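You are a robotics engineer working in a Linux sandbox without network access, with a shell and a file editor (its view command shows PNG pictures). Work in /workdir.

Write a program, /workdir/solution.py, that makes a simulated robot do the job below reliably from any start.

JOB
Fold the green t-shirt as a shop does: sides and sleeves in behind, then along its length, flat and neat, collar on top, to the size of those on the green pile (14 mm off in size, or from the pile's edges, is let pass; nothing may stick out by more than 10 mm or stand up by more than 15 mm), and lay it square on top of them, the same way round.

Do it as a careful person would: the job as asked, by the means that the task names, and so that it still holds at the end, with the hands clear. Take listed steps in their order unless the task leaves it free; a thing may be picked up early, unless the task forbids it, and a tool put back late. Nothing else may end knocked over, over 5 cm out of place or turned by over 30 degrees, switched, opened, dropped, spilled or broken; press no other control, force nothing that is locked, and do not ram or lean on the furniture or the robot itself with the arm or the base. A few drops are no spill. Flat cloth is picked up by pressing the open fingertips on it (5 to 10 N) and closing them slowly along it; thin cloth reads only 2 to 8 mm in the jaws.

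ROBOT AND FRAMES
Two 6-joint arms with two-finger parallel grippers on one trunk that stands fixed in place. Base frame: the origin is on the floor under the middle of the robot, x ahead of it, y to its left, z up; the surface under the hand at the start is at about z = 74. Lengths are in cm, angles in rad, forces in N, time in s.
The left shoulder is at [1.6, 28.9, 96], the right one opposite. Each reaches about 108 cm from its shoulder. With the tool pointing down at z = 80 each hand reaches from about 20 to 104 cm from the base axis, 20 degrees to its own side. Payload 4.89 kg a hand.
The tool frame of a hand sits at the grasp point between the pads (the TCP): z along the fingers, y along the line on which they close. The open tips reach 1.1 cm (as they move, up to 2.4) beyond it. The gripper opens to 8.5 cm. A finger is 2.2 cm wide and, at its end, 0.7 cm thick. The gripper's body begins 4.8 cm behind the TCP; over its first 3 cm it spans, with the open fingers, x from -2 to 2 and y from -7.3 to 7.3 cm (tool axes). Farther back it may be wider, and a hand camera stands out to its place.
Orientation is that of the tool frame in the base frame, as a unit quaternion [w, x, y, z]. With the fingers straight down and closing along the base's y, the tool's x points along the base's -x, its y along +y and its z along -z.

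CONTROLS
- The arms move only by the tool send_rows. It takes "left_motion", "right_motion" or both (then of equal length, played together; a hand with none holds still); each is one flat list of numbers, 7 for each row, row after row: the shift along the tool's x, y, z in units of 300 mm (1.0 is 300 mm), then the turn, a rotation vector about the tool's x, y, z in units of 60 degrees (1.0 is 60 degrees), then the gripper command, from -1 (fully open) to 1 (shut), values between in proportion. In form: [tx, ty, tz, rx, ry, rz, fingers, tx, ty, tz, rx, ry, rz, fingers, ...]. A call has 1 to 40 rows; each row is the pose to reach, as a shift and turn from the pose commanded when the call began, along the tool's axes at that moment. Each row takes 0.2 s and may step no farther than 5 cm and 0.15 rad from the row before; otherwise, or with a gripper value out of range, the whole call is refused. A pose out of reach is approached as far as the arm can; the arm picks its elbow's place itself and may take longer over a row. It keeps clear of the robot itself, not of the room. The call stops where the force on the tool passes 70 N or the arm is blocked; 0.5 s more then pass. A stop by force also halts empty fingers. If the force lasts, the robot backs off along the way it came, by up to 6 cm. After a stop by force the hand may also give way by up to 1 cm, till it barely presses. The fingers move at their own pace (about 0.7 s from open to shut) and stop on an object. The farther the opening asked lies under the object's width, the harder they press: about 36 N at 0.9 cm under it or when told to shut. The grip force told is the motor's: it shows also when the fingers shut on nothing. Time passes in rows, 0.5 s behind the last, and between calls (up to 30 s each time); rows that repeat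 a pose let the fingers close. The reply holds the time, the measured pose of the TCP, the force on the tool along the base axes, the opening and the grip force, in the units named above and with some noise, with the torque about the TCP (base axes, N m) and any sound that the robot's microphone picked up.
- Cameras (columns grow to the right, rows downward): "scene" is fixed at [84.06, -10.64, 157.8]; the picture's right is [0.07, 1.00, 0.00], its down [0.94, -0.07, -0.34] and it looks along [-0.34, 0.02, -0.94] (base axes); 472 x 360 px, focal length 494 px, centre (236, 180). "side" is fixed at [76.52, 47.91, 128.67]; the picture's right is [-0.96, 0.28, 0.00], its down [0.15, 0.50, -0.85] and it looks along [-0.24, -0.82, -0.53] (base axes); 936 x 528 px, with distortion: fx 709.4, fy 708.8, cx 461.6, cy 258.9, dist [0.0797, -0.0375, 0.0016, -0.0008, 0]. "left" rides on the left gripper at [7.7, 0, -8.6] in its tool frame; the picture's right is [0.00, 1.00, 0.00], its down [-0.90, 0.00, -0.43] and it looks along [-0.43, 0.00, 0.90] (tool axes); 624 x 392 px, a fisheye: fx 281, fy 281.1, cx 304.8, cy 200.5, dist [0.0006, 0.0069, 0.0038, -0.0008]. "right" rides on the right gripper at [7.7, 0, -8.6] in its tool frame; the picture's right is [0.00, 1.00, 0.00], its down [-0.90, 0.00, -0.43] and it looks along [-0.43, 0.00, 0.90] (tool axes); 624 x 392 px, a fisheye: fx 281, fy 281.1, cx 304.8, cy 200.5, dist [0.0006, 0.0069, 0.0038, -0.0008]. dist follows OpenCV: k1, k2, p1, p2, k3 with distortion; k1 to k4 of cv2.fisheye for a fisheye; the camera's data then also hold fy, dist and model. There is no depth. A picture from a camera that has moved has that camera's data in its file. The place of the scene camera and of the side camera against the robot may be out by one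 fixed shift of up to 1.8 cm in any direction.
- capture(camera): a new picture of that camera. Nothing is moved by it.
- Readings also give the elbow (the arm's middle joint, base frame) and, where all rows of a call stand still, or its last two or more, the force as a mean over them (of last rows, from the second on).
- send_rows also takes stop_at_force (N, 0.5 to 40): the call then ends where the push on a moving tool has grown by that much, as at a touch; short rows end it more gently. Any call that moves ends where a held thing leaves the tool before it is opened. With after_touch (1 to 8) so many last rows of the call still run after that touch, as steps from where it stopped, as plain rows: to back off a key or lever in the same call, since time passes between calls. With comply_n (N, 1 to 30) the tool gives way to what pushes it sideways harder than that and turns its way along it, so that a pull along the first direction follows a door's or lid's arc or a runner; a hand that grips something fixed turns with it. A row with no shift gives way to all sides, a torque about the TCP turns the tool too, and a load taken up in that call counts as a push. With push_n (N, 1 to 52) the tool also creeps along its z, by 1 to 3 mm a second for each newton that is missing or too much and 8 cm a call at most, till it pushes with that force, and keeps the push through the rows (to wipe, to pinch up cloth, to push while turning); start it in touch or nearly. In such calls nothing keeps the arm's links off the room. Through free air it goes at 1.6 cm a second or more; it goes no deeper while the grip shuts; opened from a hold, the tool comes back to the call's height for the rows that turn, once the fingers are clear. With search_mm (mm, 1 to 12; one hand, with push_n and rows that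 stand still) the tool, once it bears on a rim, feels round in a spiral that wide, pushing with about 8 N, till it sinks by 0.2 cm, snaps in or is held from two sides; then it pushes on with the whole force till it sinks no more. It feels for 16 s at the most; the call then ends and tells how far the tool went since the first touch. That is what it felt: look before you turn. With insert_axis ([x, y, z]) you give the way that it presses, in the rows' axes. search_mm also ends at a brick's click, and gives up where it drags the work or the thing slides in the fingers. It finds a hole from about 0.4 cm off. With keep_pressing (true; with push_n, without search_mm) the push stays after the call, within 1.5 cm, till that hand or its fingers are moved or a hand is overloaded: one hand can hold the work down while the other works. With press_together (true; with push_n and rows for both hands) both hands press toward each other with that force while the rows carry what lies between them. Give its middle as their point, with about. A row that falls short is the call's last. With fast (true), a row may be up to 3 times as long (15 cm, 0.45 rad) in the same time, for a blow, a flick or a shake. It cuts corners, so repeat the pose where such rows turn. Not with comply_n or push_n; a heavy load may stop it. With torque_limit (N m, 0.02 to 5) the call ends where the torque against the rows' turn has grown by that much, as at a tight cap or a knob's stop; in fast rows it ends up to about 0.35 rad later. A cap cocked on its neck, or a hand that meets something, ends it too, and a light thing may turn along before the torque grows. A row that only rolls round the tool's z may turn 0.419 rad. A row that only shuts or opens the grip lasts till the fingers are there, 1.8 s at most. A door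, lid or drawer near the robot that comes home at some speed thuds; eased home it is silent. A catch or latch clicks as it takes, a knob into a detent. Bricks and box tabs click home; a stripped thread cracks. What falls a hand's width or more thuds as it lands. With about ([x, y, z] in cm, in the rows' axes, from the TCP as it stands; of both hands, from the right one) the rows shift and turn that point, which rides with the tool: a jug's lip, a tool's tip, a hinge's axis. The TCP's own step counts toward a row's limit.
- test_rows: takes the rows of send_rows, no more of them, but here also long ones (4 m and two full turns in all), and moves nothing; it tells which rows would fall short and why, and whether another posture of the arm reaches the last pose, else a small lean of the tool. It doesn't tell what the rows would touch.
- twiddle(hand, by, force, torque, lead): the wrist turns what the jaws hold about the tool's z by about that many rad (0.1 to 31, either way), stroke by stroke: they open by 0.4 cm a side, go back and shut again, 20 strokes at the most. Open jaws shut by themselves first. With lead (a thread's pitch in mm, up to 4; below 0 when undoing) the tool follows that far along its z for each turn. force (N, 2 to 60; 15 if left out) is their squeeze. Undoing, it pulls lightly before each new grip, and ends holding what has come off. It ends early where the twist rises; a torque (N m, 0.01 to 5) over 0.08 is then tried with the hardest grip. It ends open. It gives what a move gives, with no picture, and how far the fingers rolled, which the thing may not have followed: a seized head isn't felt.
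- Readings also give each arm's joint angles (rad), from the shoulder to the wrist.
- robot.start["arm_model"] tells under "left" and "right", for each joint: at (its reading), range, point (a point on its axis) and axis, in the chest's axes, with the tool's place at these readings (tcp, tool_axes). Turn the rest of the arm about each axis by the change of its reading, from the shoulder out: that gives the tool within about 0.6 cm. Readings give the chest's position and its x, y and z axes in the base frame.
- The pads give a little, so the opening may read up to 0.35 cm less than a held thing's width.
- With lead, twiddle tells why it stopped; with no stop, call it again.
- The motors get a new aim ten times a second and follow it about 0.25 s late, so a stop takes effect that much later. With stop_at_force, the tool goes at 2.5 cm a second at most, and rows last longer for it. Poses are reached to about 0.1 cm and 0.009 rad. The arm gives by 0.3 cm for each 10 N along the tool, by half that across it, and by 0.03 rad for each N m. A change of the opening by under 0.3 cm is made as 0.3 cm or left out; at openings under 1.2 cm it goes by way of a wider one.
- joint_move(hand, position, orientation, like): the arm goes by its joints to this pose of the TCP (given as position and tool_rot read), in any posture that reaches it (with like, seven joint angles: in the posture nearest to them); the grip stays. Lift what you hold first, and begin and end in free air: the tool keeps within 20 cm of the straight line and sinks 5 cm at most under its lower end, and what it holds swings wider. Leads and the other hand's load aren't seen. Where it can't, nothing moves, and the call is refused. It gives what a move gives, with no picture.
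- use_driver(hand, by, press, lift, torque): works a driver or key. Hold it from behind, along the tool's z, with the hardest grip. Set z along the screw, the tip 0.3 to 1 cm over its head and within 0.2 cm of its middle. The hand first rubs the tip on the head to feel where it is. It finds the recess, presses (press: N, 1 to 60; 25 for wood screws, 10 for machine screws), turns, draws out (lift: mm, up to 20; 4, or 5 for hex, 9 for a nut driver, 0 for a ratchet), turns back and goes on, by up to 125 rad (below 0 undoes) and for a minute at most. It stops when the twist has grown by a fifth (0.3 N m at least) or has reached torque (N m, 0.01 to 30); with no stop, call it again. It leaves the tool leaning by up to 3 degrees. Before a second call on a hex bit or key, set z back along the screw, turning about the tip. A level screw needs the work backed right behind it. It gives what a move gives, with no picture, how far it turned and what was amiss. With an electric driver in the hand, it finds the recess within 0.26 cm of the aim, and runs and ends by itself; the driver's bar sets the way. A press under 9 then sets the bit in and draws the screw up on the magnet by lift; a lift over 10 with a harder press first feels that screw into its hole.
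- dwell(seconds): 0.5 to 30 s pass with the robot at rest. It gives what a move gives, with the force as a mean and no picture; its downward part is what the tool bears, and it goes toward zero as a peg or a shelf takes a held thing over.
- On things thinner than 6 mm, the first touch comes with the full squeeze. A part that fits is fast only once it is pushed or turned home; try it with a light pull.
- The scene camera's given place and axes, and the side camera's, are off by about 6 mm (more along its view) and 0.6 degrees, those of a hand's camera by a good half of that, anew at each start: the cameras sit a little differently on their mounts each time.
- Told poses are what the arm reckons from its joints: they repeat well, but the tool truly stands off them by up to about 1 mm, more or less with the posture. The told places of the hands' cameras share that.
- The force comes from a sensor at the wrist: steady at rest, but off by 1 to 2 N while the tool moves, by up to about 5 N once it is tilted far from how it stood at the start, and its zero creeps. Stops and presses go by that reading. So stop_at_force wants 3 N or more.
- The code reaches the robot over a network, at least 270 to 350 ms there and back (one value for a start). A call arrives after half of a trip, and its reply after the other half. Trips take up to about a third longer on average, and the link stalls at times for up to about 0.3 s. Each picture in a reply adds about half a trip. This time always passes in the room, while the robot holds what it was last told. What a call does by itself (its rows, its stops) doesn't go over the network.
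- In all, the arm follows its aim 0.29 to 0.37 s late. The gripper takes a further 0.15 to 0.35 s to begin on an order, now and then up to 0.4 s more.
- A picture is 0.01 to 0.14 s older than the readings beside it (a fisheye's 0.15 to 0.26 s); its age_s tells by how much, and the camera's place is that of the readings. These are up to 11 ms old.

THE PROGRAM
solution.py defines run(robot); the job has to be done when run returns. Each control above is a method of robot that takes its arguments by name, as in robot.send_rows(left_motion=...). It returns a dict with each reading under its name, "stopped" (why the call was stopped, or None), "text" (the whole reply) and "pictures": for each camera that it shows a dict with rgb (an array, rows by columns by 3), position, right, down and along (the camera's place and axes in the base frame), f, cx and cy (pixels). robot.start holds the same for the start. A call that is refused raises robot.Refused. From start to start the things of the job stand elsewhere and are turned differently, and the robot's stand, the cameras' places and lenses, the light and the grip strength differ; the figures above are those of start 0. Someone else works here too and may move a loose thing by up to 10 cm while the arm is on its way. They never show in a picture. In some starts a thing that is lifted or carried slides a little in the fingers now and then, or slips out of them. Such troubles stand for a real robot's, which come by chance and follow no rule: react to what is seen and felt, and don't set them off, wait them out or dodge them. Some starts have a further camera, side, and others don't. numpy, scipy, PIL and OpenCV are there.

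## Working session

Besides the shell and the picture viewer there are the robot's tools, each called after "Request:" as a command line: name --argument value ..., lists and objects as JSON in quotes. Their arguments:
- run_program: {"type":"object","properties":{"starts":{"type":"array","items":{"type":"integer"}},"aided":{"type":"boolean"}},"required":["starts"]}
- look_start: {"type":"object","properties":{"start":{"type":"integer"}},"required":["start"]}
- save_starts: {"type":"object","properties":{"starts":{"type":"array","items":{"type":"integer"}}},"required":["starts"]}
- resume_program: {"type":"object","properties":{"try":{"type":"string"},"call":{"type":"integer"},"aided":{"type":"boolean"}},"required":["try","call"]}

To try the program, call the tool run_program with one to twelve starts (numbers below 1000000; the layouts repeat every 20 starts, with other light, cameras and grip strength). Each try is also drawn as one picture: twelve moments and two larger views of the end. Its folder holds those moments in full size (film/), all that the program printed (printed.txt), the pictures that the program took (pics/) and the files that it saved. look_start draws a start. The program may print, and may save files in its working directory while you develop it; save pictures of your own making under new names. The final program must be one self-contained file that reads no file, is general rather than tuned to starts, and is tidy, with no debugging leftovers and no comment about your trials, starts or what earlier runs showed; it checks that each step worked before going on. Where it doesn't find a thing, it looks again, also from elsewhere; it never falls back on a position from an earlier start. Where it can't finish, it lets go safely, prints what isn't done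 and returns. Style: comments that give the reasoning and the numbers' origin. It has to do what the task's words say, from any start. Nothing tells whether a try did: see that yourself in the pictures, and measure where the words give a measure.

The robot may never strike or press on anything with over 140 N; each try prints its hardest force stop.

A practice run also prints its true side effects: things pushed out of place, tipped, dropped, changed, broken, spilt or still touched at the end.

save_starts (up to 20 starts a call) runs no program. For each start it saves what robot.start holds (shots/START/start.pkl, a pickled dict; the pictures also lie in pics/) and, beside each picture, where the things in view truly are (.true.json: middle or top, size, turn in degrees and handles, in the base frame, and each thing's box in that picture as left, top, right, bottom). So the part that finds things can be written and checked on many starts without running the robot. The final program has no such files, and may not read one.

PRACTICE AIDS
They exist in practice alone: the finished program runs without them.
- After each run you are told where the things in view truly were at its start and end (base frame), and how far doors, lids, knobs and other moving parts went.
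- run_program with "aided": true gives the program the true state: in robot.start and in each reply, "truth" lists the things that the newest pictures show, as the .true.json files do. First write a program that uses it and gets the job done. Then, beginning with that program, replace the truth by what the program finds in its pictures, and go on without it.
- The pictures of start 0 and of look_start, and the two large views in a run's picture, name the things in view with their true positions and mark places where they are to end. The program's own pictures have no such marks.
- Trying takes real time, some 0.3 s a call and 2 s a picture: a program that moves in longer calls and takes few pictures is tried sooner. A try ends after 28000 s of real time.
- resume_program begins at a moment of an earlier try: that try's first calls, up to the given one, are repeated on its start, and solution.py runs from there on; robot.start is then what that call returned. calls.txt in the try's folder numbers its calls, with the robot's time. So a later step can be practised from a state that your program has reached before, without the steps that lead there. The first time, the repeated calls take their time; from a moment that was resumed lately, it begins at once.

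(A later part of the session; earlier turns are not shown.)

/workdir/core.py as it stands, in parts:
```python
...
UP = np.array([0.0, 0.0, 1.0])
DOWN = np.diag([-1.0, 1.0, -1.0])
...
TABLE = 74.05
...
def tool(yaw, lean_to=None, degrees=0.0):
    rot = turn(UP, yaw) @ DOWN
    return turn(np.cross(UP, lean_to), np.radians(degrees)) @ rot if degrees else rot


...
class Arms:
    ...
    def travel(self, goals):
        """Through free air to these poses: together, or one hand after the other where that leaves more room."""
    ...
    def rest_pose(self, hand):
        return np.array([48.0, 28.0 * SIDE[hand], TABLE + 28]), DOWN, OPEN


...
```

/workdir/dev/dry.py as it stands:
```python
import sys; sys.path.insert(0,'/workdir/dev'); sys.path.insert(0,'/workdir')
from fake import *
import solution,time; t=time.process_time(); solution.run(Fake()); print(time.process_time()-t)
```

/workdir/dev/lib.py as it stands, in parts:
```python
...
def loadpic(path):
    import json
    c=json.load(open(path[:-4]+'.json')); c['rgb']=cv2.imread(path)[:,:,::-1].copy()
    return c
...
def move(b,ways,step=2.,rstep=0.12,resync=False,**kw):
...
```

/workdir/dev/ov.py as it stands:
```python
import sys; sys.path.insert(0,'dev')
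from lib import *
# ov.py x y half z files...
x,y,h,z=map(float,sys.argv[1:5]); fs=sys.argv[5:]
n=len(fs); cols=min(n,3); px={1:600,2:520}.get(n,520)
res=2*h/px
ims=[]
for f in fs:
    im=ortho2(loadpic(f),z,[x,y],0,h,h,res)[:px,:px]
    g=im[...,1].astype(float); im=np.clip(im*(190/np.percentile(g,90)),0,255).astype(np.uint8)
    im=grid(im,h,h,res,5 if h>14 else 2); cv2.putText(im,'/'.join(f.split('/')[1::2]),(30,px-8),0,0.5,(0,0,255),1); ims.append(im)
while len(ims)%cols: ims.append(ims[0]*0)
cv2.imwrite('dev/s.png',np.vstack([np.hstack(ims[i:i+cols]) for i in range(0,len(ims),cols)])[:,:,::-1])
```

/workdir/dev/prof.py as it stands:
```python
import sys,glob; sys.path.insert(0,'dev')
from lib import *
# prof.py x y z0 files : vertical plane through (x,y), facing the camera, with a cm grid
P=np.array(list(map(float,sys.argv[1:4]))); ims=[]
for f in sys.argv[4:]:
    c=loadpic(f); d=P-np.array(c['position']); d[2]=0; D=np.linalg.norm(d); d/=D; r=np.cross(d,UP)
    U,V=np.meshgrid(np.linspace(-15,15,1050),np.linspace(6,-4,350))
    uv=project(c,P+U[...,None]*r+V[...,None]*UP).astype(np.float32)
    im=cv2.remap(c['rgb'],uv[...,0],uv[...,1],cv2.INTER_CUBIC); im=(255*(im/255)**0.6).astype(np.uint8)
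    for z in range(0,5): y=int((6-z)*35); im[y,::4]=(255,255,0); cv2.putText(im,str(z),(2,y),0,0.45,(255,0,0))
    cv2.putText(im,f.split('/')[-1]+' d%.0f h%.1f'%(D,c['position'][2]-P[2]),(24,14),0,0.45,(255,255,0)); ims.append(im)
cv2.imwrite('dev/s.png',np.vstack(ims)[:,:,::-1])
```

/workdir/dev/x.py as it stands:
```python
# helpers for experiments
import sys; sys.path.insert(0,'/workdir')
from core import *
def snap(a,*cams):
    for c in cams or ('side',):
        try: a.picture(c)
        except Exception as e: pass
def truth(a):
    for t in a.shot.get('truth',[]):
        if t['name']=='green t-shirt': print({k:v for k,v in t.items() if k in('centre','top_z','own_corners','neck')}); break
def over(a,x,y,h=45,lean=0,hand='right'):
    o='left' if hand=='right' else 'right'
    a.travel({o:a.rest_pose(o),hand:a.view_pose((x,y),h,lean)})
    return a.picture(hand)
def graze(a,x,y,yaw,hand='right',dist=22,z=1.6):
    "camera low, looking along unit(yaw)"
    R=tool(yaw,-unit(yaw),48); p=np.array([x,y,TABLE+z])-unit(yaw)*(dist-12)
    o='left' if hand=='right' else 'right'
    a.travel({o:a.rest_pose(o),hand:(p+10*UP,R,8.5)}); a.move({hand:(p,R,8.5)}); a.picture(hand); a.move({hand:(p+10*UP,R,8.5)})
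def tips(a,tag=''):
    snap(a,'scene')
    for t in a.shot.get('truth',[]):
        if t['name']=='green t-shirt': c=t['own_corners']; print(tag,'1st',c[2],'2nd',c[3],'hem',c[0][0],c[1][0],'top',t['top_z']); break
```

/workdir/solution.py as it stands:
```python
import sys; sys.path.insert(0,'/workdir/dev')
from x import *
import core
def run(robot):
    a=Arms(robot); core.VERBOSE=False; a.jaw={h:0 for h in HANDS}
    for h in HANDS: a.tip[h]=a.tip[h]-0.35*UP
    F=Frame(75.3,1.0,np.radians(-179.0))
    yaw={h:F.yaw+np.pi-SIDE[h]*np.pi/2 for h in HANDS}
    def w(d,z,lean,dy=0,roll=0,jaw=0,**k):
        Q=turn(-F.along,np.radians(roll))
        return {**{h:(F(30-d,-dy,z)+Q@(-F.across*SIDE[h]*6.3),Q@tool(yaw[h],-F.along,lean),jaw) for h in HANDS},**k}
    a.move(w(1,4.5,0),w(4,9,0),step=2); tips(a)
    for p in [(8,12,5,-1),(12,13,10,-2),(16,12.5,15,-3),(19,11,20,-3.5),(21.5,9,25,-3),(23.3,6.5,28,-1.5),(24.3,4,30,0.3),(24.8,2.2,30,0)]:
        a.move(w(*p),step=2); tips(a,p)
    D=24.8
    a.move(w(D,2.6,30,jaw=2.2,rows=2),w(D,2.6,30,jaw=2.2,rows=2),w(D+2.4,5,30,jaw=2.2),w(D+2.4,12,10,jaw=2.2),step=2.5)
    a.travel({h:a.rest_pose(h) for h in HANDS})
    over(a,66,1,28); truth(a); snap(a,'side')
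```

View /workdir/dev/s.png

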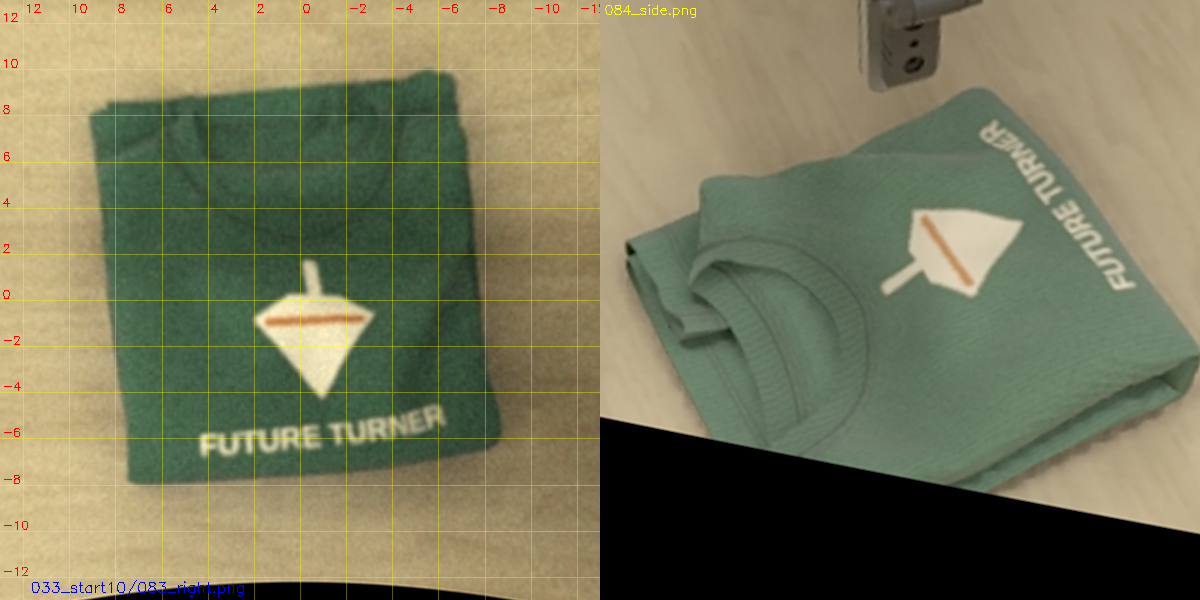

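```bash
cd /workdir
python3 - <<'E'
s=open('/workdir/solution.py').read()
i=s.index("    a.move(w(1,4.5,0)"); j=s.index("    a.move(w(D,2.6")
s=s[:i]+'''    a.move(w(1,4.5,0),w(4,9.5,0),w(8,13,0),w(13,14.8,5),w(18,14.5,10),step=2); tips(a)
    for p in [(22,13,15),(25,10,22),(27,6.3,28),(27.8,2.2,30)]:
        a.move(w(*p),step=2); tips(a,p)
    D=27.8
'''+s[j:]
s=s.replace("w(D+2.4,5,30,jaw=2.2),w(D+2.4,12,10,jaw=2.2)","w(D+2.4,5,22,jaw=2.2),w(D+2.4,12,5,jaw=2.2)")
s+="    graze(a,67,1,-np.pi/2,'left',dist=27)\n    graze(a,67,1,0,'right',dist=27)\n"
open('/workdir/solution.py','w').write(s)
E
cat > dev/end.sh <<'E'
#!/bin/bash
# end.sh x y: top view + side view + profiles of the last run
cd /workdir; D=$(ls -d runs/${R}* | tail -1)
python3 - $D $1 $2 <<'P'
import sys,glob,subprocess,cv2,numpy as np
sys.path.insert(0,'dev')
from lib import *
D,x,y=sys.argv[1:4]
fs=sorted(glob.glob(D+'/pics/*.png')); hand=[f for f in fs if 'left' in f or 'right' in f]
low=[f for f in hand if loadpic(f)['position'][2]<79][-2:]; top=[f for f in hand if loadpic(f)['along'][2]<-0.85][-1]
r=lambda c:(subprocess.run(c,shell=True),cv2.imread('dev/s.png'))[1]
a=[cv2.resize(r(f'python3 dev/ov.py {x} {y} 13 75.5 {top}'),(420,420))]
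sd=[f for f in fs if 'side' in f]
if sd: a.append(r(f'python3 dev/zs.py 1 420 11 {sd[-1].split("/")[-1]} {x},{y},76'))
if low: p=r(f'python3 dev/prof.py {x} {y} 74.05 '+' '.join(low)); a.append(cv2.resize(p,(630,420)))
cv2.imwrite('dev/s.png',np.hstack(a))
P
E
chmod +x dev/end.sh; python3 dev/dry.py 2>&1 | tail -9
```

```text
rows 12 arms   5.0@0 end  41.1 table 16.0 ymin -46.9 ikerr 0.0 elbow 1.12..1.95
rows  9 arms  21.6@8 end  21.6 table 16.0 ymin -44.8 ikerr 0.0 elbow 1.15..1.95
rows 13 arms  21.8@0 end  43.5 table 12.2 ymin -46.9 ikerr 0.0 elbow 1.25..2.08
rows  3 arms  44.5@2 end  44.5 table  2.2 ymin -46.9 ikerr 0.0 elbow 1.82..1.95
rows  3 arms  43.5@2 end  43.5 table  5.5 ymin -46.9 ikerr 0.0 elbow 1.80..1.95
rows 13 arms  17.5@12 end  17.5 table 12.2 ymin -45.2 ikerr 0.0 elbow 1.88..2.21
rows  3 arms  19.5@0 end  23.1 table  2.2 ymin -28.5 ikerr 0.0 elbow 1.95..2.10
rows  3 arms  17.5@2 end  17.5 table  5.5 ymin -30.5 ikerr 0.0 elbow 1.95..2.10
0.293694783
```

Request:
resume_program --try "runs/028_start10" --call 41 --aided true

```text
start 10: the program ran to its end; ended at 136 s after 23 calls; force stops 0; side effects: none; picture: runs/034_start10/film.png
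truly, at the start (base frame, cm): green t-shirt middle [58.3, -1.8, 74.2], its own corners (two of the hem, then the upper outer ends) [[39.4, 10.8, 74.2], [40.7, -16.1, 74.4], [68.0, -22.3, 74.3], [66.0, 19.5, 74.3]], the middle of its top edge [74.3, -1.0, 74.2], 100% lying open; duster middle [61.2, 38.0, 75.8], its own corners [[58.7, 49.2, 74.5], [60.5, 39.5, 74.1], [70.2, 29.5, 74.8], [55.1, 40.9, 74.3]], 25% lying open; folded green t-shirt middle [67.9, -34.1, 77.0], turned -85.0 degrees; folded green t-shirt middle [67.7, -33.6, 75.0], turned -88.0 degrees
truly, at the end (base frame, cm): green t-shirt middle [67.8, 1.5, 75.3], its own corners (two of the hem, then the upper outer ends) [[74.7, 5.3, 75.0], [73.9, -1.9, 74.9], [70.7, 5.4, 76.2], [70.2, 0.7, 74.5]], the middle of its top edge [76.1, 1.1, 74.2], 29% lying open; duster middle [61.2, 38.0, 75.8], its own corners [[58.7, 49.2, 74.5], [60.5, 39.5, 74.1], [70.2, 29.5, 74.8], [55.1, 40.9, 74.3]], 25% lying open; folded green t-shirt middle [67.7, -33.6, 75.0], turned -88.0 degrees; folded green t-shirt middle [67.9, -34.1, 77.0], turned -85.0 degrees
 1st [64.1, 5.4, 83.3] 2nd [66.5, -0.1, 79.6] hem 74.9 74.3 top 90.4
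(22, 13, 15) 1st [67.5, 5.5, 81.7] 2nd [69.7, 0.5, 77.4] hem 74.9 74.3 top 89.1
(25, 10, 22) 1st [69.9, 5.4, 78.7] 2nd [70.7, 0.8, 74.6] hem 74.9 74.3 top 86.4
(27, 6.3, 28) 1st [70.6, 5.4, 76.6] 2nd [70.6, 0.7, 74.5] hem 74.9 74.3 top 82.8
(27.8, 2.2, 30) 1st [70.8, 5.2, 76.0] 2nd [70.4, 0.6, 74.5] hem 74.8 74.1 top 78.8
{'centre': [67.8, 1.5, 75.3], 'top_z': 77.4, 'own_corners': [[74.7, 5.3, 75.0], [73.9, -1.9, 74.9], [70.7, 5.4, 76.2], [70.2, 0.7, 74.5]], 'neck': [76.1, 1.1, 74.2]}
```

```bash
cd /workdir && dev/end.sh 67 1
```

```text
(no output)
```

View /workdir/dev/s.png

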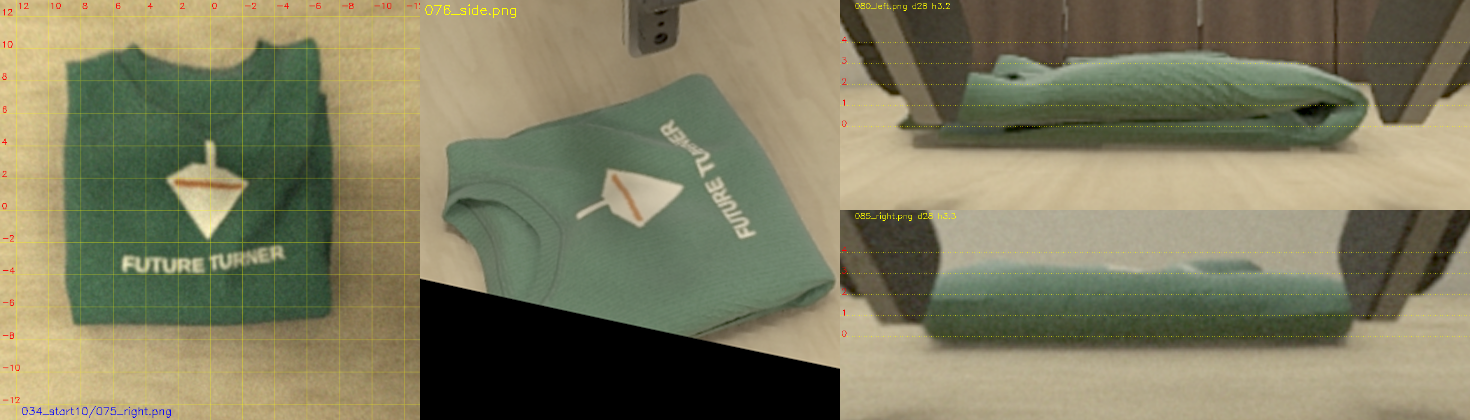

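```bash
cd /workdir
tail -1 runs/034_start10/calls.txt
cat > solution.py <<'E'
import sys; sys.path.insert(0,'/workdir/dev')
from x import *
import core
def run(robot):
    a=Arms(robot); h='right'
    p=np.array([68.0,1.7,TABLE]); W=7.5
    a.travel({'left':a.rest_pose('left'),h:(p+8*UP,DOWN,W)})
    a.move({h:(p+1.5*UP,DOWN,W)})
    a.move({h:(p+1.5*UP,DOWN,W),'rows':8},push_n=3,resync=True)
    q=np.array([48,-2,a.tip[h][2]]); 
    a.move({h:(q,tool(np.radians(25)),W)},step=1.2,push_n=3,resync=True)
    snap(a,'side')
    a.move({h:(q+8*UP,tool(np.radians(25)),W)},step=2)
    over(a,48,-2,28); truth(a); snap(a,'side')
E
```

```text
64 136.0 s send_rows
```

Request:
resume_program --try "runs/034_start10" --call 64 --aided true

```text
start 10: the program ran to its end; ended at 153 s after 9 calls; force stops 0; side effects: none; picture: runs/035_start10/film.png
truly, at the start (base frame, cm): green t-shirt middle [58.3, -1.8, 74.2], its own corners (two of the hem, then the upper outer ends) [[39.4, 10.8, 74.2], [40.7, -16.1, 74.4], [68.0, -22.3, 74.3], [66.0, 19.5, 74.3]], the middle of its top edge [74.3, -1.0, 74.2], 100% lying open; duster middle [61.2, 38.0, 75.8], its own corners [[58.7, 49.2, 74.5], [60.5, 39.5, 74.1], [70.2, 29.5, 74.8], [55.1, 40.9, 74.3]], 25% lying open; folded green t-shirt middle [67.9, -34.1, 77.0], turned -85.0 degrees; folded green t-shirt middle [67.7, -33.6, 75.0], turned -88.0 degrees
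truly, at the end (base frame, cm): green t-shirt middle [48.8, -1.6, 75.2], its own corners (two of the hem, then the upper outer ends) [[53.7, 4.8, 75.0], [55.9, -2.1, 74.8], [49.7, 3.1, 76.1], [51.5, -1.4, 74.7]], the middle of its top edge [56.4, 1.6, 74.2], 29% lying open; duster middle [61.2, 38.0, 75.8], its own corners [[58.7, 49.2, 74.5], [60.5, 39.5, 74.1], [70.2, 29.5, 74.8], [55.1, 40.9, 74.3]], 25% lying open; folded green t-shirt middle [67.9, -34.1, 77.0], turned -85.0 degrees; folded green t-shirt middle [67.7, -33.6, 75.0], turned -88.0 degrees
[139] l tip[48.0, 28.0, 102.0] err0.1 F[0.6, -0.1, 0.3] w8.52 r tip[68.0, 1.7, 82.2] err0.1 F[-0.3, -0.3, 0.5] w7.44 
[140] r tip[68.1, 1.7, 75.7] err0.2 F[-0.3, 0.2, 0.8] w7.44 
[143] r tip[68.1, 1.7, 75.1] err0.5 F[-0.8, 0.6, 0.5] w7.44 
[147] r tip[48.0, -2.0, 74.1] err1.0 F[1.2, 0.2, 2.8] w7.44 
[150] r tip[47.9, -2.0, 83.1] err0.1 F[-0.4, 0.6, 0.4] w7.44 
[151] l tip[48.0, 28.0, 102.0] err0.1 F[0.1, 0.2, 0.0] w8.52 r tip[50.7, -2.1, 91.1] err0.1 F[-0.6, -0.1, -0.8] w8.31 
{'centre': [48.8, -1.6, 75.2], 'top_z': 77.3, 'own_corners': [[53.7, 4.8, 75.0], [55.9, -2.1, 74.8], [49.7, 3.1, 76.1], [51.5, -1.4, 74.7]], 'neck': [56.4, 1.6, 74.2]}
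```

```bash
cd /workdir && dev/end.sh 48 -2
```

```text
(no output)
```

View /workdir/dev/s.png

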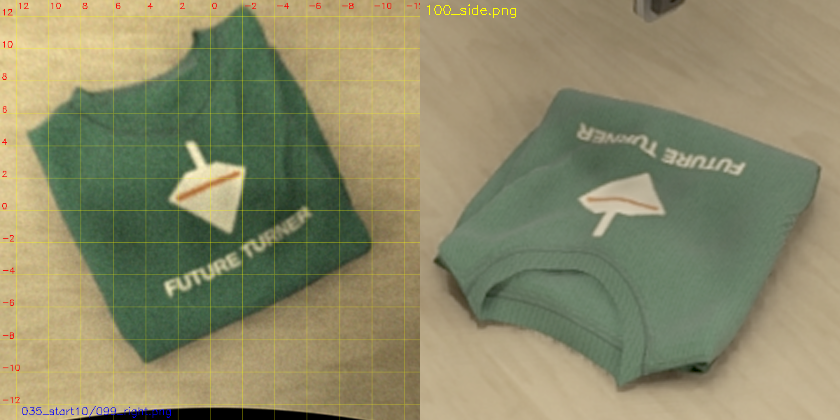

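```bash
cd /workdir
cat dev/ov.py | head -30; ls runs/018_start0/pics | grep png | tr '\n' ' '
python3 - <<'E'
import sys,glob,cv2,numpy as np,subprocess
ims=[]
for st,(x,y) in {0:(72.5,-46.5),7:(64.3,-40.4),16:(46.9,-41.6),23:(45.8,-27.3)}.items():
    fs=sorted(glob.glob(f'runs/018_start{st}/pics/*right.png'))
    f=fs[-1] if x>60 else fs[1]
    subprocess.run(f'python3 dev/ov.py {x} {y} 15 77.5 {f}',shell=True); ims.append(cv2.resize(cv2.imread('dev/s.png'),(380,380)))
sc=[cv2.resize(cv2.imread(f'shots/{s}/pics/000_scene.png'),(380,290)) for s in (1,5,9,14)]
cv2.imwrite('dev/s.png',np.vstack([np.hstack(ims),np.hstack(sc)]))
E
```

```text
import sys; sys.path.insert(0,'dev')
from lib import *
# ov.py x y half z files...
x,y,h,z=map(float,sys.argv[1:5]); fs=sys.argv[5:]
n=len(fs); cols=min(n,3); px={1:600,2:520}.get(n,520)
res=2*h/px
ims=[]
for f in fs:
    im=ortho2(loadpic(f),z,[x,y],0,h,h,res)[:px,:px]
    g=im[...,1].astype(float); im=np.clip(im*(190/np.percentile(g,90)),0,255).astype(np.uint8)
    im=grid(im,h,h,res,5 if h>14 else 2); cv2.putText(im,'/'.join(f.split('/')[1::2]),(30,px-8),0,0.5,(0,0,255),1); ims.append(im)
while len(ims)%cols: ims.append(ims[0]*0)
cv2.imwrite('dev/s.png',np.vstack([np.hstack(ims[i:i+cols]) for i in range(0,len(ims),cols)])[:,:,::-1])
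000_left.png 000_right.png 000_scene.png 000_side.png 002_right.png 005_right.png 007_right.png 
```

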